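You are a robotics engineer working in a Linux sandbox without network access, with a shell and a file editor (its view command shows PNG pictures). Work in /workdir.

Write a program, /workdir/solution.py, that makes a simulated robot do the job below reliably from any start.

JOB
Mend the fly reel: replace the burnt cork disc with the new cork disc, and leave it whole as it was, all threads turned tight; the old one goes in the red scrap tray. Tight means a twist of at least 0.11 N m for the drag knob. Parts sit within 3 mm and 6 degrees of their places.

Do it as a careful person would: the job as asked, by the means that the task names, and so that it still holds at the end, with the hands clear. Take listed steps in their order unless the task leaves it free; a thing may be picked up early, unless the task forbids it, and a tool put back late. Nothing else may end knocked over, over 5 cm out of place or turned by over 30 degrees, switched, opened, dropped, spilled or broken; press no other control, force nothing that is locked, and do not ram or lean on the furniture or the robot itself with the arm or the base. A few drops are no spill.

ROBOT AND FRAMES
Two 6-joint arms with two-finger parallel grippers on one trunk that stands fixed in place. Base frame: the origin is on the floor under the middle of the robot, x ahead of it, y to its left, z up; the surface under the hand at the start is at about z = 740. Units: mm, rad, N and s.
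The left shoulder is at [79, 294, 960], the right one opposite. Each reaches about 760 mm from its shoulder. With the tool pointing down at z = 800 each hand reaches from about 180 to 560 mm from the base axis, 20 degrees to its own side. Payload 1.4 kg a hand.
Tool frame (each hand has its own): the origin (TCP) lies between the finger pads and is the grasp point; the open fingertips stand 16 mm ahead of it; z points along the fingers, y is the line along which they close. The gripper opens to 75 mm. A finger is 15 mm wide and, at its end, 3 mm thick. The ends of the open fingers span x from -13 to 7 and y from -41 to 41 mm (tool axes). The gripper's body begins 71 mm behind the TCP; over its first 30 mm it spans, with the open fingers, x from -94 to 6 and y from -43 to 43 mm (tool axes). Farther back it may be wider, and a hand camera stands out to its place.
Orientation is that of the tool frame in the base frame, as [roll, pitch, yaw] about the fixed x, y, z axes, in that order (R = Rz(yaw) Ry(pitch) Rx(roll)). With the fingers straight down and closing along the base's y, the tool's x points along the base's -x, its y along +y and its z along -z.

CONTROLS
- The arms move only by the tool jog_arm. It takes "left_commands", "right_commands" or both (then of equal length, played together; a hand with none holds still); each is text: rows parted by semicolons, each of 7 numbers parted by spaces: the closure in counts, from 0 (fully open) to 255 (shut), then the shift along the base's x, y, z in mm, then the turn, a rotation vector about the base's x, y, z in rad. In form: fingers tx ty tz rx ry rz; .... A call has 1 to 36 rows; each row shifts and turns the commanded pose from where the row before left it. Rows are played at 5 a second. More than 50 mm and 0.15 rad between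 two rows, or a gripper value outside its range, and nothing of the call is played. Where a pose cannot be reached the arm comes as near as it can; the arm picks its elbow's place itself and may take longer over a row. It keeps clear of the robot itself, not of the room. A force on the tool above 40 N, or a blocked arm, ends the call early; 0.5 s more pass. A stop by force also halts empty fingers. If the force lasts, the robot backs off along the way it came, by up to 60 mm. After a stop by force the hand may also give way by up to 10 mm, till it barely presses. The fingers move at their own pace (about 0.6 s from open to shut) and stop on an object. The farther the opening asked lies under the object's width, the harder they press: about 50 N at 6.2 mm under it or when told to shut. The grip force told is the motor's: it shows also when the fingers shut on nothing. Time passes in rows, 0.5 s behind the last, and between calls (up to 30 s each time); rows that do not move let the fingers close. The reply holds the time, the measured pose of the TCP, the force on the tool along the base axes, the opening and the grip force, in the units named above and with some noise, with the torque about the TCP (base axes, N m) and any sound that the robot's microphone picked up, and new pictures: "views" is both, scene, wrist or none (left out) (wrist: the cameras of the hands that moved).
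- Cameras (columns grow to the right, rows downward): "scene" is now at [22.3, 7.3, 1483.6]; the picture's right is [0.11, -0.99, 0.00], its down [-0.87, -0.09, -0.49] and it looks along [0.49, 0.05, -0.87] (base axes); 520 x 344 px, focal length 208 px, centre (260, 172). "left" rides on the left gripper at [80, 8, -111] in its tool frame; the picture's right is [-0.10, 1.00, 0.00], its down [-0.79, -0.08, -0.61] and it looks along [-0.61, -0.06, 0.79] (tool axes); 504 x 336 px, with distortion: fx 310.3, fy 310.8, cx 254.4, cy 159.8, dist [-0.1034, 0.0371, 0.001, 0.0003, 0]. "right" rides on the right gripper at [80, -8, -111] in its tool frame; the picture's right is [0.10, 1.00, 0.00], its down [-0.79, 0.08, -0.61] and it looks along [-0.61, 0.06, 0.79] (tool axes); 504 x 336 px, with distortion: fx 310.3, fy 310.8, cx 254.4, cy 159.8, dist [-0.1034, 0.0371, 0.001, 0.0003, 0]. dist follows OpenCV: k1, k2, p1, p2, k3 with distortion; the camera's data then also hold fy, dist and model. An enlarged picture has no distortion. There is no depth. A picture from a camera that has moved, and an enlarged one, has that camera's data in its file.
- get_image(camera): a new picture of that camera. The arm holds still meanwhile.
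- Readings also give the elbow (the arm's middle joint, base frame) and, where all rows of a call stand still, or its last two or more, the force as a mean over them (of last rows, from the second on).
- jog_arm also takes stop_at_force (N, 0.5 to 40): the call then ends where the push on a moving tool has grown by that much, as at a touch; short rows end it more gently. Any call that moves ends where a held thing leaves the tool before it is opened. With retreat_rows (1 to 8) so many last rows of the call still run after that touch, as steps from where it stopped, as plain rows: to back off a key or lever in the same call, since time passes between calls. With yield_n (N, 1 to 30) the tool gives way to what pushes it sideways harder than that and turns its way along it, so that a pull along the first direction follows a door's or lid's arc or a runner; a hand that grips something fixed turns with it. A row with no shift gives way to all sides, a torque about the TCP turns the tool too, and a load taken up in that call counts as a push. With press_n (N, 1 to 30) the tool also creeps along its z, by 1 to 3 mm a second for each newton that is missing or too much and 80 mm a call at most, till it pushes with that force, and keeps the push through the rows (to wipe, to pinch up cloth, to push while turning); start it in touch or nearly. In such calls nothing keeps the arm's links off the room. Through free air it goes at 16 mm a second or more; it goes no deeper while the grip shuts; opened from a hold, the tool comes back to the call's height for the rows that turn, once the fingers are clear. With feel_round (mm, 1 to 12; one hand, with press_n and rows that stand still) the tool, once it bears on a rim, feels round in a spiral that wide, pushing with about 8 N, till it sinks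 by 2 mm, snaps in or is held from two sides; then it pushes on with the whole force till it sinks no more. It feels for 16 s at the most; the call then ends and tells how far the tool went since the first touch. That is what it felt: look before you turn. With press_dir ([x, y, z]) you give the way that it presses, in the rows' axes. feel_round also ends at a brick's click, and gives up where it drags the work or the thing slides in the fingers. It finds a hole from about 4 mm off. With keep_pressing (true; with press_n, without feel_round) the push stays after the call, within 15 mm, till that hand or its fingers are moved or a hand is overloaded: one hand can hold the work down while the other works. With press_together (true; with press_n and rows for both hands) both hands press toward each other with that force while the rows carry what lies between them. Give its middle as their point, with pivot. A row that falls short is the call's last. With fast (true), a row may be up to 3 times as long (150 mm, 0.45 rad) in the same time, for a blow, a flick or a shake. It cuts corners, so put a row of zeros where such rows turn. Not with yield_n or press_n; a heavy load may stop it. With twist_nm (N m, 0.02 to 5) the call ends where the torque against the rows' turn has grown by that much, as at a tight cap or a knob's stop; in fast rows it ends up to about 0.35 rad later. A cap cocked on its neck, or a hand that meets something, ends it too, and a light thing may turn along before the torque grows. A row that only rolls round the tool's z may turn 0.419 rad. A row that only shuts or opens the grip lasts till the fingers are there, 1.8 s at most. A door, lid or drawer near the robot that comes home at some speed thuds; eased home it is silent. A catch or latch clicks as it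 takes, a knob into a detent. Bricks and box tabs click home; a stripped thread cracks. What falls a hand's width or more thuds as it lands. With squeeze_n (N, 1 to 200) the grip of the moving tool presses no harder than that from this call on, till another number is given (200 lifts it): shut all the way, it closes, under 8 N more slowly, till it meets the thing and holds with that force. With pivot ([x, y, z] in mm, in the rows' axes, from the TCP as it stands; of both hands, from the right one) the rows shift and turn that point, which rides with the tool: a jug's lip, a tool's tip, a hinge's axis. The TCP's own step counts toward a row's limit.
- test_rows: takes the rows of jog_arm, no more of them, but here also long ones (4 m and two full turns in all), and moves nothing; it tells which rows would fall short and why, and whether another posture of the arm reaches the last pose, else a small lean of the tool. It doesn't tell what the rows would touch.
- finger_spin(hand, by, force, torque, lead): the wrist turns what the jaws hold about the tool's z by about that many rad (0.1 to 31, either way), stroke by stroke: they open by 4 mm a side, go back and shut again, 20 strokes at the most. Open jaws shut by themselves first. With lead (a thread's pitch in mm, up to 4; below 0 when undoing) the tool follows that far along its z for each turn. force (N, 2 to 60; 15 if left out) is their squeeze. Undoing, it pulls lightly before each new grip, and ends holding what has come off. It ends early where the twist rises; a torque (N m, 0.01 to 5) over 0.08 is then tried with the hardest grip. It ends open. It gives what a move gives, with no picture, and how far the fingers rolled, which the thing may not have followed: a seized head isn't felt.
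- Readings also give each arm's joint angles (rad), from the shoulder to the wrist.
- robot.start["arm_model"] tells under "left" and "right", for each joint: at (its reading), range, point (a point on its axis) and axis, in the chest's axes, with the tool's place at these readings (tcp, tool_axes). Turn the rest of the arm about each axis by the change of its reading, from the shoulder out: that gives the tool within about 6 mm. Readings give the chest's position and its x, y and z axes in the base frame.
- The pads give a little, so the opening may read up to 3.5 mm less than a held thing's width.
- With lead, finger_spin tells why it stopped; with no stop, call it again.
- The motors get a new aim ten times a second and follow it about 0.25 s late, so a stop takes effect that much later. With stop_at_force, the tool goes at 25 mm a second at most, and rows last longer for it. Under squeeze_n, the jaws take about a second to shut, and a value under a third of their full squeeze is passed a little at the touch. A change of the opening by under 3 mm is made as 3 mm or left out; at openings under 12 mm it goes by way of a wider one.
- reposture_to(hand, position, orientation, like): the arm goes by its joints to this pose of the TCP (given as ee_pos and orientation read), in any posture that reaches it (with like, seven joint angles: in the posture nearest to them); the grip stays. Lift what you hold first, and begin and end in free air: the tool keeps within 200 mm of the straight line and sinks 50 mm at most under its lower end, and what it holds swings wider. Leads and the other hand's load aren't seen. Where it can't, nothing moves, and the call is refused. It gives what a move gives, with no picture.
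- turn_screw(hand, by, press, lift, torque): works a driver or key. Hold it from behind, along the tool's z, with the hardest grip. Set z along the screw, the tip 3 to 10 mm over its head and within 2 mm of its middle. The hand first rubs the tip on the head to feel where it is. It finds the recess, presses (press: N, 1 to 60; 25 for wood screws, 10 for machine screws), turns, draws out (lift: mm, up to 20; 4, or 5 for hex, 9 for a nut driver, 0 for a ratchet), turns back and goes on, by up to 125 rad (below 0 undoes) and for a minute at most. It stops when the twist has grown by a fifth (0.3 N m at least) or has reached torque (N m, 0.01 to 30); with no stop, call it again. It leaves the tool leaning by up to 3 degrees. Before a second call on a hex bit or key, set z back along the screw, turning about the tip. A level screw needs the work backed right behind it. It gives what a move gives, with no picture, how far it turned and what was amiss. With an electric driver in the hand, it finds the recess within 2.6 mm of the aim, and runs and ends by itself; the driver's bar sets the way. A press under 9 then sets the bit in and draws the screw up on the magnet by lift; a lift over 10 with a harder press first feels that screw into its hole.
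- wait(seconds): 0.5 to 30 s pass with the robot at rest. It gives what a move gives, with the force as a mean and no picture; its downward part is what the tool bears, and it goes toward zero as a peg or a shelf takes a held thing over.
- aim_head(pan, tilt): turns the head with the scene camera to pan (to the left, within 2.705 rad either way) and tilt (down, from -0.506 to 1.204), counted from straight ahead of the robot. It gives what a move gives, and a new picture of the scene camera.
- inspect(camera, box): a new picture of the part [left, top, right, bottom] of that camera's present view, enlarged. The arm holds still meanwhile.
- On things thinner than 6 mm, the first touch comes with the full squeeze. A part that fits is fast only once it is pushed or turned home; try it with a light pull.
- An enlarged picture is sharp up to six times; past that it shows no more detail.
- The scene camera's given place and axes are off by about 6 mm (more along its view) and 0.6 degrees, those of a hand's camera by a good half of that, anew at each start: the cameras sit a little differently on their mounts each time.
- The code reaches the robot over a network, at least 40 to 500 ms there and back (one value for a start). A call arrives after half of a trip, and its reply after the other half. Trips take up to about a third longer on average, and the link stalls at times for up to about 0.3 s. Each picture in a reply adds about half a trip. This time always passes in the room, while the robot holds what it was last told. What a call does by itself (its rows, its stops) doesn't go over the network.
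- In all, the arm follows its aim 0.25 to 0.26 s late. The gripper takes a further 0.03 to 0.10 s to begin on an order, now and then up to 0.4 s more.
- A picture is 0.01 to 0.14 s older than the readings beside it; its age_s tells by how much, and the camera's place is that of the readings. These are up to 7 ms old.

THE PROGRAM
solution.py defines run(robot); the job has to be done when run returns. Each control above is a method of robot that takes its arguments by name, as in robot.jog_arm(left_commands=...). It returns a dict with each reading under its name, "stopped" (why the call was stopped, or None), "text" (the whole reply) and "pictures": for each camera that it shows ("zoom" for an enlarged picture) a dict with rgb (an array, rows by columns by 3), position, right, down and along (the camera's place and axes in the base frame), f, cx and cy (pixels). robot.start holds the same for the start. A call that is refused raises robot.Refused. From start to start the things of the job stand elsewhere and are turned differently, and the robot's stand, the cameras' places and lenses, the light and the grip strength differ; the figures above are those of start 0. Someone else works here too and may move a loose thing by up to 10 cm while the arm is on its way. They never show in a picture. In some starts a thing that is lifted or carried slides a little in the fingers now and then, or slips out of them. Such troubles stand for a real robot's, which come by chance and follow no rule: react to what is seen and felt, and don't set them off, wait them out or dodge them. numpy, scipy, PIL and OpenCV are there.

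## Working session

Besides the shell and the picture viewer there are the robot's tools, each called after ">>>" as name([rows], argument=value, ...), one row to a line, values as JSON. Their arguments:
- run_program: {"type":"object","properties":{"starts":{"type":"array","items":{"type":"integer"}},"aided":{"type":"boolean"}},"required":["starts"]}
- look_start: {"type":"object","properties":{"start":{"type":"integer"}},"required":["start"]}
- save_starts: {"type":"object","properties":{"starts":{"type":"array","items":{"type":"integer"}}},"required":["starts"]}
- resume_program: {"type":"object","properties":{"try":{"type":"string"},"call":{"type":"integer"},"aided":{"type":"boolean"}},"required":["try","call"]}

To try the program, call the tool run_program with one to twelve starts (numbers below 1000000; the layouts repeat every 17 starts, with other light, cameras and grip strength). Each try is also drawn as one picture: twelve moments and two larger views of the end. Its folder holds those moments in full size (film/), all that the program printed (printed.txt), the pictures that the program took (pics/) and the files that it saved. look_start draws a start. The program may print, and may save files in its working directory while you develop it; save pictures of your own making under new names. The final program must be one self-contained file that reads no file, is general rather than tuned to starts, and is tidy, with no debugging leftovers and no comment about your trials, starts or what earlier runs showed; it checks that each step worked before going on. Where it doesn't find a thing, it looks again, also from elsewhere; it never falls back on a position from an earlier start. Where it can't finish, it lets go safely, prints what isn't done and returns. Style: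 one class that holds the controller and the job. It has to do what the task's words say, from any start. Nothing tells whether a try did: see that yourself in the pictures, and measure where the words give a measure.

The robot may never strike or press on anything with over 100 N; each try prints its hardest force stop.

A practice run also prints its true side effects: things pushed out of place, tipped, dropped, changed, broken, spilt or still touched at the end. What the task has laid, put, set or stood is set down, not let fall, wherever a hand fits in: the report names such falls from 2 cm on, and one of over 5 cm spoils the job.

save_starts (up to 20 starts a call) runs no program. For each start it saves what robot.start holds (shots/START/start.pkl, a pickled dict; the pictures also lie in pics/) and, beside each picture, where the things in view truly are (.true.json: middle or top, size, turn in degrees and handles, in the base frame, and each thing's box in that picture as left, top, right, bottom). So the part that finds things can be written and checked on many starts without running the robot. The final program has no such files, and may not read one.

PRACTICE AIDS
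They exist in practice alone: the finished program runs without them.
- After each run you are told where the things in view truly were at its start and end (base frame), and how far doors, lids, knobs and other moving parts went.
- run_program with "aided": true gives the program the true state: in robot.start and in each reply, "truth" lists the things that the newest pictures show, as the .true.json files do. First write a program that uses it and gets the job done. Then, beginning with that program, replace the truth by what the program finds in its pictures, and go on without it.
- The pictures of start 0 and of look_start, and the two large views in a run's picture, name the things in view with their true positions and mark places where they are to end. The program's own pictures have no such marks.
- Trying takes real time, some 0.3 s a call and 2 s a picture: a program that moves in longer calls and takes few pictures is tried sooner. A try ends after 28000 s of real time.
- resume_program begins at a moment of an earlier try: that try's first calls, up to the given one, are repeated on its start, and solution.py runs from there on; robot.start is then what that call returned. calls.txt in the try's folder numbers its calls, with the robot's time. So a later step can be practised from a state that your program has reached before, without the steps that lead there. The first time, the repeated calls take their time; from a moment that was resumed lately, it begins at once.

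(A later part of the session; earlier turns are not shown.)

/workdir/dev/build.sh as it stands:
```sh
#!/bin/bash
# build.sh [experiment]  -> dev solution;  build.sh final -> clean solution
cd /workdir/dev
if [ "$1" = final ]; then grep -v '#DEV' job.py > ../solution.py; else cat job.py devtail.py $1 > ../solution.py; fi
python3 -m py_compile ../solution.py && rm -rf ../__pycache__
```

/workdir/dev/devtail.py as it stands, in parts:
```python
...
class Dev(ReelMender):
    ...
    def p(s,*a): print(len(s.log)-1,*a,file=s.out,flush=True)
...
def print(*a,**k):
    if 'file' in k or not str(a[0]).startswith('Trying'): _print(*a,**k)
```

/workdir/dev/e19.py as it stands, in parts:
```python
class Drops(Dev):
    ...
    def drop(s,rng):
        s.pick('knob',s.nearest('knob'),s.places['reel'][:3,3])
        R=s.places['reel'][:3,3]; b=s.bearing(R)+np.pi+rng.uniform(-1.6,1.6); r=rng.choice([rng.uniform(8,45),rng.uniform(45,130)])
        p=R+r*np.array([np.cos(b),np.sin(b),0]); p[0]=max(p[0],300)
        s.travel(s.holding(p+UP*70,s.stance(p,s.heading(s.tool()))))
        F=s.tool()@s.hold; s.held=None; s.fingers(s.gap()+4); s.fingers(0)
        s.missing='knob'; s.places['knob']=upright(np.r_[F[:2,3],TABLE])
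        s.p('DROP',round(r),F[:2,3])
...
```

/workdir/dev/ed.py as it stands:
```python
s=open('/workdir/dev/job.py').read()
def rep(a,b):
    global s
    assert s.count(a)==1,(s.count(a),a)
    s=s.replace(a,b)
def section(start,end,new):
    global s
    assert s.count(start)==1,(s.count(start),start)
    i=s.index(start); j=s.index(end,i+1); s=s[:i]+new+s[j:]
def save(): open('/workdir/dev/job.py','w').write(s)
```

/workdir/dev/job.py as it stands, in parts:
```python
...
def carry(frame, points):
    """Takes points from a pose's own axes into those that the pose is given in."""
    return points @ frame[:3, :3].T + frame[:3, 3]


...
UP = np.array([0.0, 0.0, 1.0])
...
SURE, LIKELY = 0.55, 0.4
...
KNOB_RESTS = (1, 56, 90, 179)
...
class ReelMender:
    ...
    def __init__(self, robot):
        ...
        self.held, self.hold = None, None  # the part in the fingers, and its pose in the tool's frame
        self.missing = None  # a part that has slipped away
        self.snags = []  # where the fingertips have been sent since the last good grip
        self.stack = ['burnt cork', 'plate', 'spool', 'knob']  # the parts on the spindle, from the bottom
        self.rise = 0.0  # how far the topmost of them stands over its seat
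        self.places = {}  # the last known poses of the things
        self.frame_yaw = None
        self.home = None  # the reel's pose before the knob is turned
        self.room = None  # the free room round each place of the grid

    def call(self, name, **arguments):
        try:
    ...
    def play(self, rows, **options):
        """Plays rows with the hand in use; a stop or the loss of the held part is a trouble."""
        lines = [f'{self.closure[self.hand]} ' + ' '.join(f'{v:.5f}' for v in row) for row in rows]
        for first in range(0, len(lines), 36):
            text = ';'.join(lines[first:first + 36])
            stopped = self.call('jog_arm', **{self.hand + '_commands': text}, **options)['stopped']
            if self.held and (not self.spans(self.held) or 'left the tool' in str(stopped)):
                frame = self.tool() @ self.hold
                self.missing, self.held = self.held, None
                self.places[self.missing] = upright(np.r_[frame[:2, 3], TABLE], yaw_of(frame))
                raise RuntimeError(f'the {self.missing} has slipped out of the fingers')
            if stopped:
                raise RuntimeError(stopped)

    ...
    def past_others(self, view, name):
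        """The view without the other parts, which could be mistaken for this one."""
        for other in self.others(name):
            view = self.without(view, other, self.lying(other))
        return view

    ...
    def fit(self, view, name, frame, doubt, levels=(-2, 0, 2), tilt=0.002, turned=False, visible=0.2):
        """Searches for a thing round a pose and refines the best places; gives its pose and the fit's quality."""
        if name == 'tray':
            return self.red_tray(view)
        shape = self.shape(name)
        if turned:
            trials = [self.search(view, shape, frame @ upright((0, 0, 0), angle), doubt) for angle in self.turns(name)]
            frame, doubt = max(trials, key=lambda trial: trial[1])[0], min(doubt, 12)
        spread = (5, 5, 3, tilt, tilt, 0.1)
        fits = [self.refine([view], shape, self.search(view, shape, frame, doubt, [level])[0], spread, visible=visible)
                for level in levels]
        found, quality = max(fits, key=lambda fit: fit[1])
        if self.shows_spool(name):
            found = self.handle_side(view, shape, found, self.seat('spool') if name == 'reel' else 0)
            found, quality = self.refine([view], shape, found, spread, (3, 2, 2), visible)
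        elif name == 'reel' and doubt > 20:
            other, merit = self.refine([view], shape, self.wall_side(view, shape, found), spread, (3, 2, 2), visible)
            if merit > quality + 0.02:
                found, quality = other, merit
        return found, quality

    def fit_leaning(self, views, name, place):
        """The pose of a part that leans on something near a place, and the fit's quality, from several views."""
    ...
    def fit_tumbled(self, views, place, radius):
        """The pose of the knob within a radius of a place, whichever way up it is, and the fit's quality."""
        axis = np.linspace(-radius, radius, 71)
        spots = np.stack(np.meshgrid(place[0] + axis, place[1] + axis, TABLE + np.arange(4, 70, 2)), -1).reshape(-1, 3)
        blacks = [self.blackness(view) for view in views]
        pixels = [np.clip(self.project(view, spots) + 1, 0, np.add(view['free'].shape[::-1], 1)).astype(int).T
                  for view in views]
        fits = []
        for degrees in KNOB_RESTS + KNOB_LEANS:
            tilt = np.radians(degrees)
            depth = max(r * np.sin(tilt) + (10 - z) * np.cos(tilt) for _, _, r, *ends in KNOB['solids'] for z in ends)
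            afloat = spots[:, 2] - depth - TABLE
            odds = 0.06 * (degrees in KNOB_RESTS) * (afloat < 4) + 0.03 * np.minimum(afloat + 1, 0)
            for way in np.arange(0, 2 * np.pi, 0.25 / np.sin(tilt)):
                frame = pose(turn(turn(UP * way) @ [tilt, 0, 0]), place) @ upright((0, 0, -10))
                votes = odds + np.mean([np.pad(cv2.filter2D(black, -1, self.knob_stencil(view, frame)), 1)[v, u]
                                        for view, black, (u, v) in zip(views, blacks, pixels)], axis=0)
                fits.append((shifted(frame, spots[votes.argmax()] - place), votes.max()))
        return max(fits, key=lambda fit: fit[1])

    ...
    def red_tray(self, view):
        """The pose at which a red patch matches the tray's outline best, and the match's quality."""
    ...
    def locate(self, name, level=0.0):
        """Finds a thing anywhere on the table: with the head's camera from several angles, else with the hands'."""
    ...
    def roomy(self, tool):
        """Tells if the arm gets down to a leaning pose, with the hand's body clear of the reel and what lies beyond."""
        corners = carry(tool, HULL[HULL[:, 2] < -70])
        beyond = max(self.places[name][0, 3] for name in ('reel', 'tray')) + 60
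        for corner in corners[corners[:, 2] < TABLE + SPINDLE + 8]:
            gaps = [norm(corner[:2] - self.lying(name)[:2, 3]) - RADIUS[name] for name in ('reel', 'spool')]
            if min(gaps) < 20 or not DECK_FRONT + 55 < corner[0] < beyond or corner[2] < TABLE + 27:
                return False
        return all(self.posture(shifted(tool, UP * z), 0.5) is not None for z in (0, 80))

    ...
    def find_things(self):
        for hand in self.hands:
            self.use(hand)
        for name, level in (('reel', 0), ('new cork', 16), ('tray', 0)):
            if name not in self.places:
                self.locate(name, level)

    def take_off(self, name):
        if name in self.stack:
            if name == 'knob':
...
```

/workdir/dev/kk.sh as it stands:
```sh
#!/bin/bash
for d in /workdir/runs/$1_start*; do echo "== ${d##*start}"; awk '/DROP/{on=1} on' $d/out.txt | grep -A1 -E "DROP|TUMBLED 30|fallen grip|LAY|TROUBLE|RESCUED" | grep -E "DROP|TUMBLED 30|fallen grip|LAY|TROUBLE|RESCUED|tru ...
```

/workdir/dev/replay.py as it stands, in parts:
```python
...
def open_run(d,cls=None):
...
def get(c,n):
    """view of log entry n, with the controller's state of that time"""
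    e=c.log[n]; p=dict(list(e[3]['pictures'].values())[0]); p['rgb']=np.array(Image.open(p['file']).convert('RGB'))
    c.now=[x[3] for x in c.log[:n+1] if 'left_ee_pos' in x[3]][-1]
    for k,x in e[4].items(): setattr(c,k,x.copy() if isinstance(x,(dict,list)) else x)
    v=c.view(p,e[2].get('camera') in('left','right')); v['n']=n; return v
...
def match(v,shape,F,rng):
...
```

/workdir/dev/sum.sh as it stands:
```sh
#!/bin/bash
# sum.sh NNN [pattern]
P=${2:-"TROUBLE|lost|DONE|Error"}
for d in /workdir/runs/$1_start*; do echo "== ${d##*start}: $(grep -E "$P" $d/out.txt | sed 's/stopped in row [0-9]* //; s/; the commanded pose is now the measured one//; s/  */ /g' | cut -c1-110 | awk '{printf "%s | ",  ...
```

```bash
cd /workdir/dev && export PYTHONPATH=.:$PYTHONPATH && python3 - <<'E'
import ed
ed.rep('''        best = SURE
        for frame in self.candidates''','''        best = least = LIKELY if name == self.missing == 'knob' else SURE
        for frame in self.candidates''')
ed.rep("        return best > SURE\n","        return best > least\n")
ed.save()
E
sed -i 's/r=rng.choice(\[rng.uniform(8,45),rng.uniform(45,130)\])/r=rng.choice([rng.uniform(6,24),rng.uniform(14,24),rng.uniform(42,58)])/; s/p\[0\]=max(p\[0\],300)/p[0]=max(p[0],280)/' e19.py && ./build.sh e19.py && grep -v '#DEV' job.py | awk 'length>120{print NR": "length}'
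```

```text
(no output)
```

>>> run_program(starts=[140,143,144,145,146,147], aided=true)

```text
start 140: the program ran to its end; ended at 1296 s after 564 calls; force stops 0; side effects: none; picture: runs/039_start140/film.png
truly, at the start (base frame, mm): reel frame middle [349.0, 56.0, 769.0], turned -122.0 degrees; new cork disc middle [354.0, 342.0, 760.0], turned -102.0 degrees; reel spool middle [344.0, 60.0, 771.0], turned -122.0 degrees; drag knob middle [344.0, 60.0, 797.0], turned -122.0 degrees; red scrap tray top [416.0, -191.0, 744.0], turned 117.0 degrees; reel service board middle [406.0, 288.0, 750.0], turned -102.0 degrees; scrap tray middle [416.0, -191.0, 751.0], turned -63.0 degrees; leaflet middle [662.0, 95.0, 873.0], turned -96.0 degrees
truly, at the end (base frame, mm): reel frame middle [346.0, 60.0, 769.0], turned -122.0 degrees; new cork disc middle [354.0, 342.0, 760.0], turned -102.0 degrees; reel spool middle [340.0, 63.0, 771.0], turned -126.0 degrees; drag knob middle [298.0, 443.0, 749.0], turned 117.0 degrees; red scrap tray top [416.0, -191.0, 744.0], turned 117.0 degrees; reel service board middle [406.0, 288.0, 750.0], turned -102.0 degrees; scrap tray middle [416.0, -191.0, 751.0], turned -63.0 degrees; leaflet middle [662.0, 95.0, 873.0], turned -96.0 degrees

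start 143: the program ran to its end; ended at 925 s after 428 calls; force stops 0; side effects: none; picture: runs/039_start143/film.png
truly, at the start (base frame, mm): reel frame middle [438.0, -51.0, 769.0], turned -82.0 degrees; new cork disc middle [406.0, 234.0, 760.0], turned -70.0 degrees; reel spool middle [432.0, -52.0, 771.0], turned -82.0 degrees; drag knob middle [432.0, -52.0, 797.0], turned -82.0 degrees; red scrap tray top [458.0, -217.0, 744.0], turned 98.0 degrees; scrap tray middle [458.0, -217.0, 751.0], turned -82.0 degrees; reel service board middle [479.0, 216.0, 750.0], turned -70.0 degrees
truly, at the end (base frame, mm): reel frame middle [440.0, -53.0, 769.0], turned -80.0 degrees; new cork disc middle [406.0, 234.0, 760.0], turned -70.0 degrees; reel spool middle [434.0, -54.0, 771.0], turned -86.0 degrees; drag knob middle [375.0, -120.0, 749.0], turned 55.0 degrees; red scrap tray top [458.0, -217.0, 744.0], turned 98.0 degrees; scrap tray middle [458.0, -217.0, 751.0], turned -82.0 degrees; leaflet middle [719.0, -53.0, 873.0], turned -90.0 degrees; reel service board middle [479.0, 216.0, 750.0], turned -70.0 degrees

start 144: the program ran to its end; ended at 1320 s after 570 calls; force stops 0; side effects: none; picture: runs/039_start144/film.png
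truly, at the start (base frame, mm): reel frame middle [443.0, 84.0, 769.0], turned -125.0 degrees; new cork disc middle [421.0, 332.0, 760.0], turned -84.0 degrees; reel spool middle [438.0, 87.0, 771.0], turned -125.0 degrees; drag knob middle [438.0, 87.0, 797.0], turned -125.0 degrees; red scrap tray top [514.0, -221.0, 744.0], turned 94.0 degrees; reel service board middle [487.0, 297.0, 750.0], turned -84.0 degrees; scrap tray middle [514.0, -221.0, 751.0], turned -86.0 degrees
truly, at the end (base frame, mm): reel frame middle [443.0, 83.0, 769.0], turned -123.0 degrees; new cork disc middle [421.0, 332.0, 760.0], turned -84.0 degrees; reel spool middle [438.0, 86.0, 771.0], turned -123.0 degrees; drag knob middle [353.0, 169.0, 749.0], turned 29.0 degrees; red scrap tray top [514.0, -221.0, 744.0], turned 94.0 degrees; reel service board middle [487.0, 297.0, 750.0], turned -84.0 degrees; scrap tray middle [514.0, -221.0, 751.0], turned -86.0 degrees

start 145: the program ran to its end; ended at 1137 s after 528 calls; force stops 0; side effects: none; picture: runs/039_start145/film.png
truly, at the start (base frame, mm): reel frame middle [321.0, 7.0, 769.0], turned -74.0 degrees; new cork disc middle [358.0, 289.0, 760.0], turned -79.0 degrees; reel spool middle [315.0, 6.0, 771.0], turned -74.0 degrees; drag knob middle [315.0, 6.0, 797.0], turned -74.0 degrees; red scrap tray top [413.0, -186.0, 744.0], turned 115.0 degrees; scrap tray middle [413.0, -186.0, 751.0], turned -65.0 degrees; reel service board middle [427.0, 260.0, 750.0], turned -79.0 degrees; leaflet middle [666.0, 14.0, 873.0], turned -88.0 degrees
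truly, at the end (base frame, mm): reel frame middle [318.0, 8.0, 769.0], turned -73.0 degrees; new cork disc middle [358.0, 289.0, 760.0], turned -79.0 degrees; reel spool middle [313.0, 6.0, 771.0], turned -70.0 degrees; drag knob middle [289.0, 204.0, 749.0], turned -39.0 degrees; red scrap tray top [413.0, -186.0, 744.0], turned 115.0 degrees; reel service board middle [427.0, 260.0, 750.0], turned -79.0 degrees; scrap tray middle [413.0, -186.0, 751.0], turned -65.0 degrees; leaflet middle [666.0, 14.0, 873.0], turned -88.0 degrees

start 146: the program ran to its end; ended at 1271 s after 521 calls; force stops 0; side effects: reel knob on the floor; picture: runs/039_start146/film.png
truly, at the start (base frame, mm): reel frame middle [459.0, -54.0, 769.0], turned -109.0 degrees; new cork disc middle [361.0, 289.0, 760.0], turned -99.0 degrees; reel spool middle [453.0, -52.0, 771.0], turned -109.0 degrees; drag knob middle [453.0, -52.0, 797.0], turned -109.0 degrees; red scrap tray top [474.0, -254.0, 744.0], turned 117.0 degrees; reel service board middle [416.0, 238.0, 750.0], turned -99.0 degrees; scrap tray middle [474.0, -254.0, 751.0], turned -63.0 degrees; leaflet middle [661.0, -51.0, 873.0], turned -90.0 degrees
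truly, at the end (base frame, mm): reel frame middle [460.0, -54.0, 769.0], turned -108.0 degrees; new cork disc middle [361.0, 289.0, 760.0], turned -99.0 degrees; reel spool middle [455.0, -52.0, 771.0], turned -117.0 degrees; drag knob middle [161.0, -359.0, 14.0], turned -112.0 degrees; red scrap tray top [474.0, -254.0, 744.0], turned 117.0 degrees; scrap tray middle [474.0, -254.0, 751.0], turned -63.0 degrees; leaflet middle [661.0, -51.0, 873.0], turned -90.0 degrees; reel service board middle [416.0, 238.0, 750.0], turned -99.0 degrees; model kit box middle [920.0, -430.0, 775.0], turned -96.0 degrees
RuntimeError('the knob is not to be seen')

start 147: the program ran to its end; ended at 1781 s after 721 calls; force stops 0; side effects: none; picture: runs/039_start147/film.png
truly, at the start (base frame, mm): reel frame middle [343.0, -14.0, 769.0], turned -116.0 degrees; new cork disc middle [355.0, 231.0, 760.0], turned -92.0 degrees; reel spool middle [338.0, -12.0, 771.0], turned -116.0 degrees; drag knob middle [338.0, -12.0, 797.0], turned -116.0 degrees; red scrap tray top [453.0, -364.0, 744.0], turned 59.0 degrees; reel service board middle [415.0, 187.0, 750.0], turned -92.0 degrees; scrap tray middle [453.0, -364.0, 751.0], turned -121.0 degrees; leaflet middle [671.0, -43.0, 873.0], turned -83.0 degrees
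truly, at the end (base frame, mm): reel frame middle [345.0, -15.0, 769.0], turned -114.0 degrees; new cork disc middle [355.0, 231.0, 760.0], turned -92.0 degrees; reel spool middle [339.0, -13.0, 771.0], turned -117.0 degrees; drag knob middle [236.0, 482.0, 754.0], turned -96.0 degrees; red scrap tray top [453.0, -364.0, 744.0], turned 59.0 degrees; scrap tray middle [453.0, -364.0, 751.0], turned -121.0 degrees; leaflet middle [671.0, -43.0, 873.0], turned -83.0 degrees; model kit box middle [870.0, -530.0, 775.0], turned -96.0 degrees; reel service board middle [415.0, 187.0, 750.0], turned -92.0 degrees
RuntimeError('the knob is not to be seen')
```

```bash
cd /workdir && dev/kk.sh 039 26 | grep -v "'dropped'" | cut -c1-100 | head -170
```

```text
== 140

225 DROP 20 [330 80.89]
244 TUMBLED 30 0.69 [318 95.38 790. ] [ 90. 139.] T[314,88,790],-137,90
244 fallen grip 1.4 skew -06 crowd 0 [-58. 32. -6.]
252 LAY knob [310. 442 740. ]
276 TUMBLED 30 0.75 [312 451 747. ] [ 1. -90.] T[307,447,749],24,0
276 RESCUED spool T[307,447,749],24,0
283 TROUBLE ('the knob is no longer where it was')
306 DROP 21 [329 55.73]
325 TUMBLED 30 0.68 [312 55.52 790. ] [ 90. 168.] T[307,49,790],79,90
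325 fallen grip 1.5 skew 04 crowd 0 [-71. 19. 34.]
334 LAY knob [307 455. 740. ]
359 TUMBLED 30 0.68 [306 4597 751] [ 56. -122.] T[301,455,752],94,47
359 fallen grip 0.7 skew -04 crowd 0 [-24. 32. 23.]
367 LAY knob [307 455. 740. ]
391 TUMBLED 30 0.75 [308 457 747. ] [ 1. -90.] T[303,453,749],96,0
391 RESCUED spool T[303,453,749],96,0
411 DROP 43 [342 111]
427 TUMBLED 30 0.64 [340 123 751] [ 56. 100.] T[334,118,753],100,52
427 fallen grip 0.7 skew 03 crowd 0 [-24. 32. -46.]
436 LAY knob [307 455. 740. ]
460 TUMBLED 30 0.74 [306 456 747. ] [ 1. -90.] T[302,452,749],-94,0
460 RESCUED spool T[302,452,749],-94,0

== 143

239 DROP 15 [435 -62.93]
258 TUMBLED 30 0.6 [324 -89.77 751] [38. 26.] T[321,-93,752],-7,46
258 fallen grip 0.5 skew -01 crowd 0 [ 27. 11. -11.]
266 LAY knob [ 340. -140. 740.]
290 TUMBLED 30 0.65 [ 340 -145 747. ] [ 1. -90.] T[338,-148,749],82,0
290 RESCUED spool T[338,-148,749],82,0
307 DROP 14 [427 -42.7 ]
326 TUMBLED 30 0.61 [362 4.46 747. ] [ 1. -90.] T[358,0,749],79,0
326 RESCUED spool T[358,0,749],79,0
344 DROP 23 [426 -32.43]
361 TUMBLED 30 0.64 [419 -19.54 788. ] [ 90. 125.] T[415,-25,790],29,90
361 fallen grip 1.2 skew 02 crowd 0 [61. 29. 86.]
369 LAY knob [ 340. -140. 740.]
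393 TUMBLED 30 0.68 [ 340 -150 747. ] [ 1. -90.] T[338,-152,749],53,0
393 RESCUED spool T[338,-152,749],53,0
409 DROP 16 [426 -58.97]
428 TUMBLED 30 0.61 [ 377 -116 747. ] [ 1. -90.] T[375,-120,749],55,0
428 RESCUED spool T[375,-120,749],55,0

== 144

223 DROP 54 [401 108]
239 TUMBLED 30 0.71 [346 141 747. ] [179. -90.] T[339,145,749],-125,180
239 fallen grip 2.6 skew 0 crowd 0 [150. 29. -63.]
245 TROUBLE ('the fingers have missed the knob')
263 TUMBLED 30 0.74 [328 74.68 747. ] [179. -90.] T[320,78,749],-125,180
263 fallen grip 2.6 skew -0 crowd 0 [150. 29. -46.]
271 LAY knob [360. 162 740. ]
295 TUMBLED 30 0.67 [358 159 752. ] [90. 53.] T[350,163,754],-45,90
295 fallen grip 1.2 skew -03 crowd 0 [61. 29. 80.]
303 LAY knob [360. 162 740. ]
327 TUMBLED 30 0.75 [356 160 747. ] [ 1. -90.] T[348,163,749],-91,0
327 RESCUED spool T[348,163,749],-91,0
348 DROP 50 [424 125]
364 TUMBLED 30 0.73 [414 152 747. ] [179. -90.] T[406,156,749],137,180
364 fallen grip 2.7 skew -01 crowd 0 [152. 29. 63.]
374 LAY knob [360. 162 740. ]
398 TUMBLED 30 0.73 [355 163 752. ] [90. 39.] T[347,166,754],133,90
398 fallen grip 1.1 skew 01 crowd 0 [61. 29. 63.]
406 LAY knob [360. 162 740. ]
430 TUMBLED 30 0.73 [356 160 747. ] [ 1. -90.] T[348,163,749],119,0
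430 RESCUED spool T[348,163,749],119,0
450 DROP 55 [442 135]

== 145

227 DROP 7 [310 11.29]
246 TUMBLED 30 0.72 [233 128 747. ] [179. -90.] T[232,129,749],104,180
246 fallen grip 2.7 skew -02 crowd 0 [151. 29. 40.]
254 LAY knob [282 235. 740. ]
278 TUMBLED 30 0.75 [284 241 752. ] [ 90. -76.] T[284,241,754],7,90
278 fallen grip 1.2 skew 03 crowd 0 [ 61. 29. -63.]
285 LAY knob [282 235. 740. ]
309 TUMBLED 30 0.67 [283 243 745. ] [ 1. -90.] T[282,243,749],-11,0
309 RESCUED spool T[282,243,749],-11,0
315 TROUBLE ('the knob is no longer where it was')
338 DROP 57 [283 53.44]
354 TUMBLED 30 0.68 [284 52.71 751] [ 56. 117.] T[282,54,753],-3,53
354 fallen grip 0.7 skew -03 crowd 0 [-24. 32. -17.]
363 LAY knob [282 235. 740. ]
387 TUMBLED 30 0.63 [284 231 745. ] [ 1. -90.] T[283,231,749],-39,0
387 RESCUED spool T[283,231,749],-39,0
405 DROP 19 [306 22.41]
424 TUMBLED 30 0.47 [304 28.16 789] [ 38. 119.] T[302,29,792],-31,44
424 fallen grip 0.3 skew 01 crowd 0 [ -6. 32. -11.]
432 LAY knob [320. 397 740. ]
457 TUMBLED 30 0.67 [325 403 745. ] [ 1. -90.] T[325,402,749],83,0
457 RESCUED spool T[325,402,749],83,0

== 146

262 DROP 22 [434 -73.86]
278 TUMBLED 30 0.35 [443 -63.86 756. ] [ 90. -164.] T[161,-359,14],-112,90
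299 TUMBLED 30 0.34 [ 585 -177 790. ] [ 90. -33.] T[161,-359,14],-112,90
299 TROUBLE ('the knob is not to be seen')
315 TUMBLED 30 0.35 [444 -65.58 756. ] [ 90. -164.] T[161,-359,14],-112,90
336 TUMBLED 30 0.35 [ 584 -177 792. ] [ 90. -33.] T[161,-359,14],-112,90
336 TROUBLE ('the knob is not to be seen')
352 TUMBLED 30 0.35 [443 -63.63 756. ] [ 90. -149.] T[161,-359,14],-112,90
373 TUMBLED 30 0.36 [ 584 -177 792. ] [ 90. -33.] T[161,-359,14],-112,90
373 TROUBLE ('the knob is not to be seen')
389 TUMBLED 30 0.35 [443 -63.63 756. ] [ 90. -149.] T[161,-359,14],-112,90
410 TUMBLED 30 0.35 [ 584 -1783 792. ] [ 90. -33.] T[161,-359,14],-112,90
410 TROUBLE ('the knob is not to be seen')
426 TUMBLED 30 0.35 [4431 -63.63 756. ] [ 90. -149.] T[161,-359,14],-112,90
447 TUMBLED 30 0.36 [ 584 -177 792] [110. -44.] T[161,-359,14],-112,90
447 TROUBLE ('the knob is not to be seen')
463 TUMBLED 30 0.34 [443 -64.72 756. ] [ 90. -164.] T[161,-359,14],-112,90
484 TUMBLED 30 0.35 [ 584 -1774 792] [110. -44.] T[161,-359,14],-112,90
484 TROUBLE ('the knob is not to be seen')
500 TUMBLED 30 0.35 [443 -64.49 756. ] [ 90. -149.] T[161,-359,14],-112,90
521 TUMBLED 30 0.35 [ 584 -177 792. ] [ 90. -33.] T[161,-359,14],-112,90
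521 TROUBLE ('the knob is not to be seen')
 d.attempt(step); d.p('RESCUED',d.stack[-1]); d.tr('knob')

== 147

227 DROP 21 [331 -32.79]
243 TUMBLED 30 0.64 [309 -31.53 788. ] [ 90. 154.] T[303,-25,790],-111,93
243 fallen grip 1.4 skew -02 crowd 0 [-67. 23. -74.]
251 LAY knob [ 352 -177 740. ]
275 TUMBLED 30 0.64 [ 3553 -177 749] [ 56. 135.] T[350,-170,752],-126,46
275 fallen grip 0.7 skew -01 crowd 0 [-24. 32. -69.]
283 LAY knob [ 352 -177 740. ]
307 TUMBLED 30 0.76 [ 353 -184 747. ] [ 1. -90.] T[351,-176,749],-120,0
307 RESCUED spool T[351,-176,749],-120,0
324 DROP 17 [332 -9.85]
344 TUMBLED 30 0.7 [236 61.6 749. ] [179. -90.] T[230,67,749],-144,180
344 fallen grip 2.7 skew -02 crowd 0 [152. 29. 74.]
352 LAY knob [270. 180. 740.]
376 TUMBLED 30 0.78 [275 184 752. ] [ 90. -92.] T[273,188,754],173,90
376 fallen grip 1.1 skew -01 crowd 0 [ 61. 29. -63.]
382 TROUBLE ('the fingers have missed the knob')
399 TUMBLED 30 0.8 [275 255 752. ] [ 90. -61.] T[275,260,754],-153,90
399 fallen grip 1.2 skew 03 crowd 0 [ 61. 29. -52.]
406 LAY knob [270. 180. 740.]
430 TUMBLED 30 0.72 [274 189 747. ] [ 1. -90.] T[272,194,749],124,0
430 RESCUED spool T[272,194,749],124,0
449 DROP 43 [355 22.68]
```

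```bash
cd /workdir/dev && export PYTHONPATH=.:$PYTHONPATH && awk '$1>=449 && $1<=500' ../runs/039_start147/out.txt | cut -c1-110 | head -30; cat > /tmp/kt4.py <<'E'
from replay import *
for d,lo,hi in (('037_start136',266,290),('039_start146',278,290),('039_start147',465,500)):
    c=open_run(d)
    for n,name,G,q in c.fits:
        if lo<=n<=hi and 'knob' in name:
            v=get(c,n); F,s=c.fit_tumbled([v],G[:3,3]*[1,1,0]+[0,0,765],20 if 'scene' in name else 120)
            print(d[-3:],n,name,round(q,2),round(s,2),carry(F,UP*9).round())
E
python3 /tmp/kt4.py
```

```text
449 DROP 43 [355.33  22.68]
449 TROUBLE RuntimeError('dropped')
450   lost knob [355.33  22.68 740.  ] [345.86 -18.52 740.36]
451    truth [('drag knob', [236.0, 482.0, 754.0], -96.0, 90)]
458    TUMBLED 140 0.28 [338.71 -53.36 779.21] [38.  3.]
458    truth [('drag knob', [236.0, 482.0, 754.0], -96.0, 90)]
466    TUMBLED 30 0.37 [347.22 -27.74 756.  ] [ 90. -47.]
466    truth [('drag knob', [236.0, 482.0, 754.0], -96.0, 90)]
470   see scene knob 0.41 [ 669.59 -189.63  739.99] [0. 0.] -0.0
471   see scene knob 0.29 [324.62 -39.66 739.99] [-0.  0.] 0.0
472   see scene knob 0.25 [332.18  12.14 739.7 ] [0. 0.] -0.0
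473   see scene knob 0.29 [383.95 -41.25 740.02] [-0. -0.] -0.0
480    TUMBLED 140 0.63 [ 634.2  -185.54  785.21] [  38. -171.]
480    truth [('drag knob', [236.0, 482.0, 754.0], -96.0, 90)]
487    TUMBLED 30 0.37 [ 632.8  -188.46  793.71] [ 73. 165.]
487    truth [('drag knob', [236.0, 482.0, 754.0], -96.0, 90)]
487 TROUBLE RuntimeError('the knob is not to be seen')
488   lost knob [355.33  22.68 740.  ] [345.86 -18.52 740.36]
489    truth [('drag knob', [236.0, 482.0, 754.0], -96.0, 90)]
496    TUMBLED 140 0.39 [331.33 -52.39 784.34] [110. -90.]
496    truth [('drag knob', [236.0, 482.0, 754.0], -96.0, 90)]
136 269 scene knob 0.24 0.13 [427.   3. 755.]
136 270 scene knob 0.29 0.19 [333.   6. 749.]
136 271 scene knob 0.37 0.71 [331. 288. 756.]
136 272 scene knob 0.25 0.42 [370. -27. 755.]
136 275 scene knob 0.24 0.17 [332.   3. 753.]
136 276 scene knob 0.47 0.71 [332. 282. 756.]
136 277 scene knob 0.29 0.15 [427.  -2. 755.]
136 278 scene knob 0.33 0.29 [388. -38. 749.]
136 281 scene knob 0.43 0.7 [332. 289. 756.]
136 282 scene knob 0.33 0.43 [370. -22. 755.]
136 283 scene knob 0.33 0.28 [389. -30. 749.]
136 284 scene knob 0.24 0.15 [335.  13. 752.]
136 287 knob 0.64 0.65 [328. 291. 752.]
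146 282 scene knob 0.62 0.57 [ 615. -191.  753.]
146 283 scene knob 0.3 0.33 [397. -60. 753.]
146 284 scene knob 0.14 0.42 [439. -89. 756.]
146 285 scene knob 0.22 0.12 [499. -49. 753.]
147 470 scene knob 0.41 0.59 [ 675. -192.  753.]
147 471 scene knob 0.29 0.42 [344. -46. 753.]
147 472 scene knob 0.25 0.16 [315.  22. 755.]
147 473 scene knob 0.29 0.21 [364. -55. 749.]
```

```bash
cd /workdir/dev && export PYTHONPATH=.:$PYTHONPATH && python3 - <<'E'
import ed
ed.rep('''        best = least = LIKELY if name == self.missing == 'knob' else SURE
''','''        best = SURE
''')
ed.rep("        return best > least\n","        return best > SURE\n")
ed.rep('''        self.room = None  # the free room round each place of the grid
''','''        self.room = None  # the free room round each place of the grid
        self.far = np.inf  # where the work area ends ahead; the leaflet beyond it shows pictures of the parts
''')
ed.rep('''            return self.red_tray(view)
        shape = self.shape(name)
''','''            return self.red_tray(view)
        if name == self.missing == 'knob':
            return self.fit_tumbled([view], frame[:3, 3] + UP * 25, doubt + 8)
        shape = self.shape(name)
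''')
ed.rep('''                found, quality = other, merit
        return found, quality

    def fit_leaning''','''                found, quality = other, merit
        return found, quality * (found[0, 3] < self.far)

    def fit_leaning''')
ed.rep('''            odds = 0.06 * (degrees in KNOB_RESTS) * (afloat < 4) + 0.03 * np.minimum(afloat + 1, 0)
''','''            odds = 0.06 * (degrees in KNOB_RESTS) * (afloat < 4) + 0.03 * np.minimum(afloat + 1, 0)
            odds -= spots[:, 0] > self.far
''')
ed.rep('''        beyond = max(self.places[name][0, 3] for name in ('reel', 'tray')) + 60
''','')
ed.rep("DECK_FRONT + 55 < corner[0] < beyond or","DECK_FRONT + 55 < corner[0] < self.far - 40 or")
ed.rep('''                self.locate(name, level)

''','''                self.locate(name, level)
        self.far = max(frame[0, 3] for frame in self.places.values()) + 105

''')
ed.save()
E
./build.sh e17.py && grep -v '#DEV' job.py | awk 'length>120{print NR": "length}'
```

```text
(no output)
```

>>> run_program(starts=[148,149,150,151,152,153,154,155], aided=true)

```text
start 148: the program ran to its end; ended at 1125 s after 544 calls; force stops 0; side effects: none; picture: runs/040_start148/film.png
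truly, at the start (base frame, mm): reel frame middle [383.0, -69.0, 769.0], turned -96.0 degrees; new cork disc middle [370.0, 172.0, 760.0], turned -101.0 degrees; reel spool middle [377.0, -69.0, 771.0], turned -96.0 degrees; drag knob middle [377.0, -69.0, 797.0], turned -96.0 degrees; red scrap tray top [482.0, -337.0, 744.0], turned 99.0 degrees; scrap tray middle [482.0, -337.0, 751.0], turned -81.0 degrees; reel service board middle [423.0, 119.0, 750.0], turned -101.0 degrees; leaflet middle [718.0, -108.0, 873.0], turned -92.0 degrees
truly, at the end (base frame, mm): reel frame middle [382.0, -73.0, 769.0], turned -94.0 degrees; new cork disc middle [376.0, -72.0, 756.0], turned -157.0 degrees; ratchet plate middle [376.0, -72.0, 766.0], turned -94.0 degrees; reel spool middle [376.0, -72.0, 771.0], turned -94.0 degrees; drag knob middle [376.0, -72.0, 803.0], turned -100.0 degrees; burnt cork disc middle [481.0, -338.0, 748.0], turned 130.0 degrees; red scrap tray top [482.0, -337.0, 744.0], turned 99.0 degrees; scrap tray middle [482.0, -337.0, 751.0], turned -81.0 degrees

start 149: the program ran to its end; ended at 1373 s after 723 calls; force stops 0; side effects: none; picture: runs/040_start149/film.png
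truly, at the start (base frame, mm): reel frame middle [417.0, -59.0, 769.0], turned -101.0 degrees; new cork disc middle [408.0, 263.0, 760.0], turned -90.0 degrees; reel spool middle [412.0, -58.0, 771.0], turned -101.0 degrees; drag knob middle [412.0, -58.0, 797.0], turned -101.0 degrees; red scrap tray top [506.0, -217.0, 744.0], turned 110.0 degrees; reel service board middle [470.0, 220.0, 750.0], turned -90.0 degrees; scrap tray middle [506.0, -217.0, 751.0], turned -70.0 degrees; leaflet middle [707.0, -62.0, 873.0], turned -88.0 degrees
truly, at the end (base frame, mm): reel frame middle [416.0, -62.0, 769.0], turned -100.0 degrees; new cork disc middle [408.0, 263.0, 760.0], turned -90.0 degrees; ratchet plate middle [410.0, -61.0, 766.0], turned -100.0 degrees; reel spool middle [270.0, -87.0, 759.0], turned -45.0 degrees; drag knob middle [315.0, -146.0, 749.0], turned -101.0 degrees; burnt cork disc middle [410.0, -61.0, 756.0], turned -100.0 degrees; red scrap tray top [506.0, -217.0, 744.0], turned 110.0 degrees; reel service board middle [470.0, 220.0, 750.0], turned -90.0 degrees
Stopped because the spool is not to be seen. Not done: take off the spool; take off the plate; lay the burnt cork in the tray; put on the new cork; put on the plate; put on the spool; put on the knob; tighten the knob.

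start 150: the program ran to its end; ended at 777 s after 437 calls; force stops 0; side effects: reel burnt was dropped, not set down; picture: runs/040_start150/film.png
truly, at the start (base frame, mm): reel frame middle [353.0, -81.0, 769.0], turned -43.0 degrees; new cork disc middle [347.0, 258.0, 760.0], turned -76.0 degrees; reel spool middle [349.0, -86.0, 771.0], turned -43.0 degrees; drag knob middle [349.0, -86.0, 797.0], turned -43.0 degrees; red scrap tray top [465.0, -281.0, 744.0], turned 88.0 degrees; reel service board middle [418.0, 232.0, 750.0], turned -76.0 degrees; scrap tray middle [465.0, -281.0, 751.0], turned -92.0 degrees; leaflet middle [666.0, -29.0, 873.0], turned -96.0 degrees
truly, at the end (base frame, mm): reel frame middle [360.0, -65.0, 769.0], turned -31.0 degrees; new cork disc middle [347.0, 258.0, 760.0], turned -76.0 degrees; ratchet plate middle [373.0, -112.0, 750.0], turned -25.0 degrees; reel spool middle [304.0, 41.0, 762.0], turned -34.0 degrees; drag knob middle [308.0, -206.0, 749.0], turned -34.0 degrees; burnt cork disc middle [392.0, -79.0, 750.0], turned 114.0 degrees; red scrap tray top [465.0, -281.0, 744.0], turned 88.0 degrees; scrap tray middle [465.0, -281.0, 751.0], turned -92.0 degrees; reel service board middle [418.0, 232.0, 750.0], turned -76.0 degrees
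Stopped because something is in the way of the fingers. Not done: lay the burnt cork in the tray; put on the new cork; put on the plate; put on the spool; put on the knob; tighten the knob.

start 151: the program ran to its end; ended at 1164 s after 625 calls; force stops 0; side effects: none; picture: runs/040_start151/film.png
truly, at the start (base frame, mm): reel frame middle [347.0, -108.0, 769.0], turned -97.0 degrees; new cork disc middle [399.0, 263.0, 760.0], turned -90.0 degrees; reel spool middle [341.0, -108.0, 771.0], turned -97.0 degrees; drag knob middle [341.0, -108.0, 797.0], turned -97.0 degrees; red scrap tray top [495.0, -320.0, 744.0], turned 54.0 degrees; scrap tray middle [495.0, -320.0, 751.0], turned -126.0 degrees; reel service board middle [461.0, 221.0, 750.0], turned -90.0 degrees
truly, at the end (base frame, mm): reel frame middle [347.0, -112.0, 769.0], turned -94.0 degrees; new cork disc middle [342.0, -112.0, 756.0], turned -155.0 degrees; ratchet plate middle [341.0, -112.0, 766.0], turned -89.0 degrees; reel spool middle [341.0, -112.0, 771.0], turned -94.0 degrees; drag knob middle [341.0, -112.0, 803.0], turned -72.0 degrees; burnt cork disc middle [497.0, -323.0, 748.0], turned -138.0 degrees; red scrap tray top [495.0, -321.0, 744.0], turned 54.0 degrees; scrap tray middle [495.0, -321.0, 751.0], turned -126.0 degrees; reel service board middle [461.0, 221.0, 750.0], turned -90.0 degrees

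start 152: the program ran to its end; ended at 1174 s after 664 calls; force stops 0; side effects: none; picture: runs/040_start152/film.png
truly, at the start (base frame, mm): reel frame middle [480.0, 82.0, 769.0], turned -85.0 degrees; new cork disc middle [387.0, 427.0, 760.0], turned -106.0 degrees; reel spool middle [474.0, 82.0, 771.0], turned -85.0 degrees; drag knob middle [474.0, 82.0, 797.0], turned -85.0 degrees; red scrap tray top [509.0, -133.0, 744.0], turned 91.0 degrees; reel service board middle [435.0, 369.0, 750.0], turned -106.0 degrees; scrap tray middle [509.0, -133.0, 751.0], turned -89.0 degrees
truly, at the end (base frame, mm): reel frame middle [469.0, 77.0, 769.0], turned -85.0 degrees; new cork disc middle [463.0, 76.0, 756.0], turned 152.0 degrees; ratchet plate middle [463.0, 76.0, 766.0], turned -94.0 degrees; reel spool middle [463.0, 77.0, 771.0], turned -85.0 degrees; drag knob middle [463.0, 77.0, 803.0], turned -75.0 degrees; burnt cork disc middle [507.0, -135.0, 748.0], turned -103.0 degrees; red scrap tray top [509.0, -134.0, 744.0], turned 91.0 degrees; reel service board middle [435.0, 369.0, 750.0], turned -106.0 degrees

start 153: the program ran to its end; ended at 1174 s after 605 calls; force stops 0; side effects: none; picture: runs/040_start153/film.png
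truly, at the start (base frame, mm): reel frame middle [383.0, 2.0, 769.0], turned -111.0 degrees; new cork disc middle [434.0, 373.0, 760.0], turned -114.0 degrees; reel spool middle [378.0, 4.0, 771.0], turned -111.0 degrees; drag knob middle [378.0, 4.0, 797.0], turned -111.0 degrees; red scrap tray top [498.0, -157.0, 744.0], turned 96.0 degrees; scrap tray middle [498.0, -157.0, 751.0], turned -84.0 degrees; reel service board middle [474.0, 309.0, 750.0], turned -114.0 degrees
truly, at the end (base frame, mm): reel frame middle [383.0, -1.0, 769.0], turned -111.0 degrees; new cork disc middle [377.0, 1.0, 756.0], turned -37.0 degrees; ratchet plate middle [377.0, 1.0, 766.0], turned -110.0 degrees; reel spool middle [377.0, 1.0, 771.0], turned -110.0 degrees; drag knob middle [377.0, 2.0, 803.0], turned -93.0 degrees; burnt cork disc middle [498.0, -157.0, 748.0], turned -127.0 degrees; red scrap tray top [499.0, -157.0, 744.0], turned 96.0 degrees; reel service board middle [474.0, 309.0, 750.0], turned -114.0 degrees

start 154: the program ran to its end; ended at 1149 s after 561 calls; force stops 0; side effects: none; picture: runs/040_start154/film.png
truly, at the start (base frame, mm): reel frame middle [327.0, 176.0, 769.0], turned -128.0 degrees; new cork disc middle [363.0, 416.0, 760.0], turned -84.0 degrees; reel spool middle [323.0, 180.0, 771.0], turned -128.0 degrees; drag knob middle [323.0, 180.0, 797.0], turned -128.0 degrees; red scrap tray top [418.0, -146.0, 744.0], turned 107.0 degrees; reel service board middle [429.0, 381.0, 750.0], turned -84.0 degrees; scrap tray middle [418.0, -146.0, 751.0], turned -73.0 degrees; leaflet middle [667.0, 137.0, 873.0], turned -88.0 degrees
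truly, at the end (base frame, mm): reel frame middle [324.0, 176.0, 769.0], turned -127.0 degrees; new cork disc middle [319.0, 180.0, 756.0], turned 168.0 degrees; ratchet plate middle [319.0, 180.0, 766.0], turned -126.0 degrees; reel spool middle [319.0, 180.0, 771.0], turned -127.0 degrees; drag knob middle [319.0, 180.0, 803.0], turned -113.0 degrees; burnt cork disc middle [420.0, -150.0, 748.0], turned 149.0 degrees; red scrap tray top [420.0, -150.0, 744.0], turned 107.0 degrees; reel service board middle [429.0, 381.0, 750.0], turned -84.0 degrees

start 155: the program ran to its end; ended at 1141 s after 578 calls; force stops 0; side effects: none; picture: runs/040_start155/film.png
truly, at the start (base frame, mm): reel frame middle [319.0, 22.0, 769.0], turned -101.0 degrees; new cork disc middle [274.0, 244.0, 760.0], turned -59.0 degrees; reel spool middle [314.0, 23.0, 771.0], turned -101.0 degrees; drag knob middle [314.0, 23.0, 797.0], turned -101.0 degrees; red scrap tray top [405.0, -223.0, 744.0], turned 77.0 degrees; scrap tray middle [405.0, -223.0, 751.0], turned -103.0 degrees; reel service board middle [349.0, 240.0, 750.0], turned -59.0 degrees; leaflet middle [593.0, 2.0, 873.0], turned -89.0 degrees
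truly, at the end (base frame, mm): reel frame middle [321.0, 24.0, 769.0], turned -101.0 degrees; new cork disc middle [274.0, 244.0, 760.0], turned -59.0 degrees; ratchet plate middle [344.0, 26.0, 762.0], turned -73.0 degrees; reel spool middle [316.0, -135.0, 762.0], turned -111.0 degrees; drag knob middle [389.0, 111.0, 749.0], turned -93.0 degrees; burnt cork disc middle [314.0, 25.0, 756.0], turned -100.0 degrees; red scrap tray top [405.0, -223.0, 744.0], turned 77.0 degrees; reel service board middle [349.0, 240.0, 750.0], turned -59.0 degrees; scrap tray middle [405.0, -223.0, 751.0], turned -103.0 degrees
Stopped because the fingers have missed the plate. Not done: take off the plate; lay the burnt cork in the tray; put on the new cork; put on the plate; put on the spool; put on the knob; tighten the knob.
```

```bash
cd /workdir && for s in 149 150 155; do echo "== $s"; grep -E "DROP|TROUBLE|LEANING|fallen grip|LAY|heading" runs/040_start$s/out.txt | sed -E 's/RuntimeError//; s/ +/ /g' | cut -c1-110 | awk '/DROP/{on=1} on' | head -30; done; dev/sum.sh 040 "DROP|TROUBLE" | grep -vE "== (149|150|155)" | sed -E 's/RuntimeError//g; s/TROUBLE//g; s/has slipped out of the fingers/slip/g' | cut -c1-700
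```

```text
== 149
279 DROP spool r 26 z 759.0 tilt 174
280 TROUBLE ('the spool has slipped out of the fingers')
298 LEANING spool 0.45 [401.55 -66.08 728.15] 14.456249824545713
343 TROUBLE ('the spool is not to be seen')
361 LEANING spool 0.45 [400.74 -65.84 728.14] 16.11245065100689
406 TROUBLE ('the spool is not to be seen')
424 LEANING spool 0.44 [401.75 -68.38 729.21] 7.983258689432481
469 TROUBLE ('the spool is not to be seen')
487 LEANING spool 0.46 [404.99 -65.07 725.11] 16.96888438148039
532 TROUBLE ('the spool is not to be seen')
550 LEANING spool 0.47 [401.73 -65.76 726.45] 15.445262802979876
595 TROUBLE ('the spool is not to be seen')
613 LEANING spool 0.48 [402.21 -65.95 726.34] 14.357402140996184
658 TROUBLE ('the spool is not to be seen')
676 LEANING spool 0.46 [401.68 -67.99 728.38] 7.444980926328274
721 TROUBLE ('the spool is not to be seen')
== 150
250 DROP spool r 15 z 786.0 tilt 30
251 TROUBLE ('the spool has slipped out of the fingers')
271 LEANING spool 0.69 [348.91 -77.47 763.77] 27.78924456010954
271 fallen grip 0.2 skew 0.02 crowd 0.0 [ -1. 27. -29.]
280 LAY spool [310. 45. 740.]
295 heading [36.09 36.09] 0.0
305 LAY plate [ 377.5 -192.5 740. ]
309 DROP plate r 42 z 750.0 tilt 0
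310 TROUBLE ('the plate has slipped out of the fingers')
317 heading [36.2 36.2] 0.0
331 DROP burnt cork r 9 z 750.0 tilt 176
332 TROUBLE ('the burnt cork has slipped out of the fingers')
346 heading [31.61 48.8 ] 8.3
353 TROUBLE ('something is in the way of the fingers')
358 heading [31.67 31.67] 9.6
366 TROUBLE ('something is in the way of the fingers')
372 heading [32.24 55.16] 8.4
381 TROUBLE ('something is in the way of the fingers')
387 heading [32.16 14.98] 9.4
393 TROUBLE ('something is in the way of the fingers')
399 heading [32.81 27.08] 9.8
408 TROUBLE ('something is in the way of the fingers')
414 heading [33.26 50.45] 8.9
421 TROUBLE ('something is in the way of the fingers')
427 heading [33.02 21.56] 9.0
433 TROUBLE ('something is in the way of the fingers')
== 155
271 DROP spool r 40 z 787.0 tilt 42
272 TROUBLE ('the spool has slipped out of the fingers')
290 LEANING spool 0.68 [315.2 -8.37 766.39] 41.68104634125204
290 fallen grip 0.5 skew 0.02 crowd 0.0 [ 22. 20. -63.]
297 LAY spool [307.5 -92.5 740. ]
312 heading [-45.76 -45.76] 0.0
323 LAY plate [447.5 70. 740. ]
327 DROP plate r 8 z 762.0 tilt 166
328 TROUBLE ('the plate has slipped out of the fingers')
349 LEANING plate 0.48 [290.76 -41.6 753.28] 47.1281176363887
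394 TROUBLE ('the plate is not to be seen')
415 LEANING plate 0.54 [297.03 -52.37 739.01] 48.031065717018954
415 fallen grip 7.4 skew -0.0 crowd 13.3 [ 83. 36. -17.]
421 TROUBLE ('something is in the way of the fingers')
444 LEANING plate 0.56 [302.56 -64.78 738.85] 46.78768980651541
444 fallen grip 12.5 skew -0.12 crowd 24.9 [ 86. 40. -17.]
451 TROUBLE ('something is in the way of the fingers')
474 LEANING plate 0.61 [294.75 -80.21 742.79] 49.276335249119384
474 fallen grip 16.8 skew -0.32 crowd 36.8 [44. 3. 23.]
484 TROUBLE ('the fingers have missed the plate')
507 LEANING plate 0.58 [314.13 -61.64 757.26] 48.27374307276406
507 fallen grip 1.8 skew 0.05 crowd 0.0 [ 80. 32. -34.]
514 TROUBLE ('the fingers have missed the plate')
537 LEANING plate 0.58 [310.39 -70.71 758.3 ] 45.745092923638595
537 fallen grip 4.5 skew 0.09 crowd 5.1 [ 85. 39. -28.]
544 TROUBLE ('the fingers have missed the plate')
567 LEANING plate 0.56 [295.52 -81.09 762.08] 47.95944432974166
567 fallen grip 5.5 skew -0.14 crowd 8.7 [79. 32. 11.]
574 TROUBLE ('the fingers have missed the plate')
== 148: 261 DROP spool r 82 z 778.0 tilt 23 | 262  ('the spool slip') | 288  ('the spool slip') | 309 DROP plate r 43 z 750.0 tilt 0 | 310  ('the plate slip') | 332 DROP burnt cork r 32 z 752.0 tilt 12 | 333  ('the burnt cork slip') | 387 DROP new cork r 43 z 748.0 tilt 0 | 388  ('the new cork slip') | 
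== 151: 245 DROP spool r 56 z 782.0 tilt 30 | 246  ('the spool slip') | 302 DROP plate r 57 z 749.0 tilt 9 | 303  ('the plate slip') | 329 DROP burnt cork r 37 z 763.0 tilt 50 | 330  ('the burnt cork slip') | 368  ('the burnt cork does not lie where it was set down') | 437 DROP new cork r 51 z 756.0 tilt 23 | 438  ('the new cork slip') | 478  ('the new cork does not lie where it was set down') | 
== 152: 305 DROP spool r 83 z 781.0 tilt 28 | 306  ('the spool slip') | 356  ('the plate slip') | 379 DROP plate r 69 z 748.0 tilt 7 | 380  ('the plate slip') | 406 DROP burnt cork r 29 z 752.0 tilt 13 | 407  ('the burnt cork slip') | 419  ('the burnt cork is no longer where it was') | 496 DROP new cork r 10 z 750.0 tilt 175 | 497  ('the new cork slip') | 
== 153: 265 DROP spool r 25 z 764.0 tilt 3 | 266  ('the spool slip') | 320 DROP burnt cork r 54 z 758.0 tilt 48 | 321  ('the burnt cork slip') | 408 DROP new cork r 46 z 762.0 tilt 131 | 409  ('the new cork slip') | 
== 154: 239 DROP spool r 34 z 781.0 tilt 29 | 240  ('the spool slip') | 326 DROP burnt cork r 28 z 752.0 tilt 12 | 327  ('the burnt cork slip') | 424 DROP new cork r 28 z 752.0 tilt 13 | 425  ('the new cork slip') | 
```

```bash
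cd /workdir/dev && export PYTHONPATH=.:$PYTHONPATH && cat > /tmp/lt.py <<'E'
from replay import *
import re
from multiprocessing import Pool
def one(a):
    d,n,name,q0,tr=a
    c=open_run(d); ns=[e[0] for e in c.log[:n+1] if e[1]=='inspect'][-3:]
    vs=[get(c,k) for k in ns]; vs=[c.past_others(v,name) for v in vs]
    F,q=c.fit_leaning(vs,name,c.places[name][:3,3])
    return d[-12:],n,name,q0,'->',round(q,2),F[:3,3].round(),round(np.degrees(np.arccos(F[2,2]))),tr
jobs=[]
for d in sorted(glob.glob('/workdir/runs/030_start*')+glob.glob('/workdir/runs/040_start*')):
    L=open(d+'/out.txt').read().split('\n'); k=0
    for i,l in enumerate(L):
        m=re.match(r'(\d+) +LEANING ([a-z ]+) ([\d.]+) (.*)',l)
        if m:
            k+=1
            if k>(2 if '149' in d else 5): break
            t=[x for x in eval(L[i+1].split('truth')[1]) if 'frame' not in x[0]]
            jobs.append((d,int(m[1]),m[2],m[3]+' '+str(round(float(m[4].split()[-1]))),t[0][1:] if t else None))
cv2.setNumThreads(1)
with Pool(2) as p:
    for r in p.map(one,jobs): print(*r)
E
time python3 /tmp/lt.py
```

```text
Traceback (most recent call last):
  File "/tmp/lt.py", line 19, in <module>
    jobs.append((d,int(m[1]),m[2],m[3]+' '+str(round(float(m[4].split()[-1]))),t[0][1:] if t else None))
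                                                     ~~~~~^^^^^^^^^^^^^^^^^^
ValueError: could not convert string to float: '107.93]'

real	0m0.851s
user	0m0.668s
sys	0m0.150s
```

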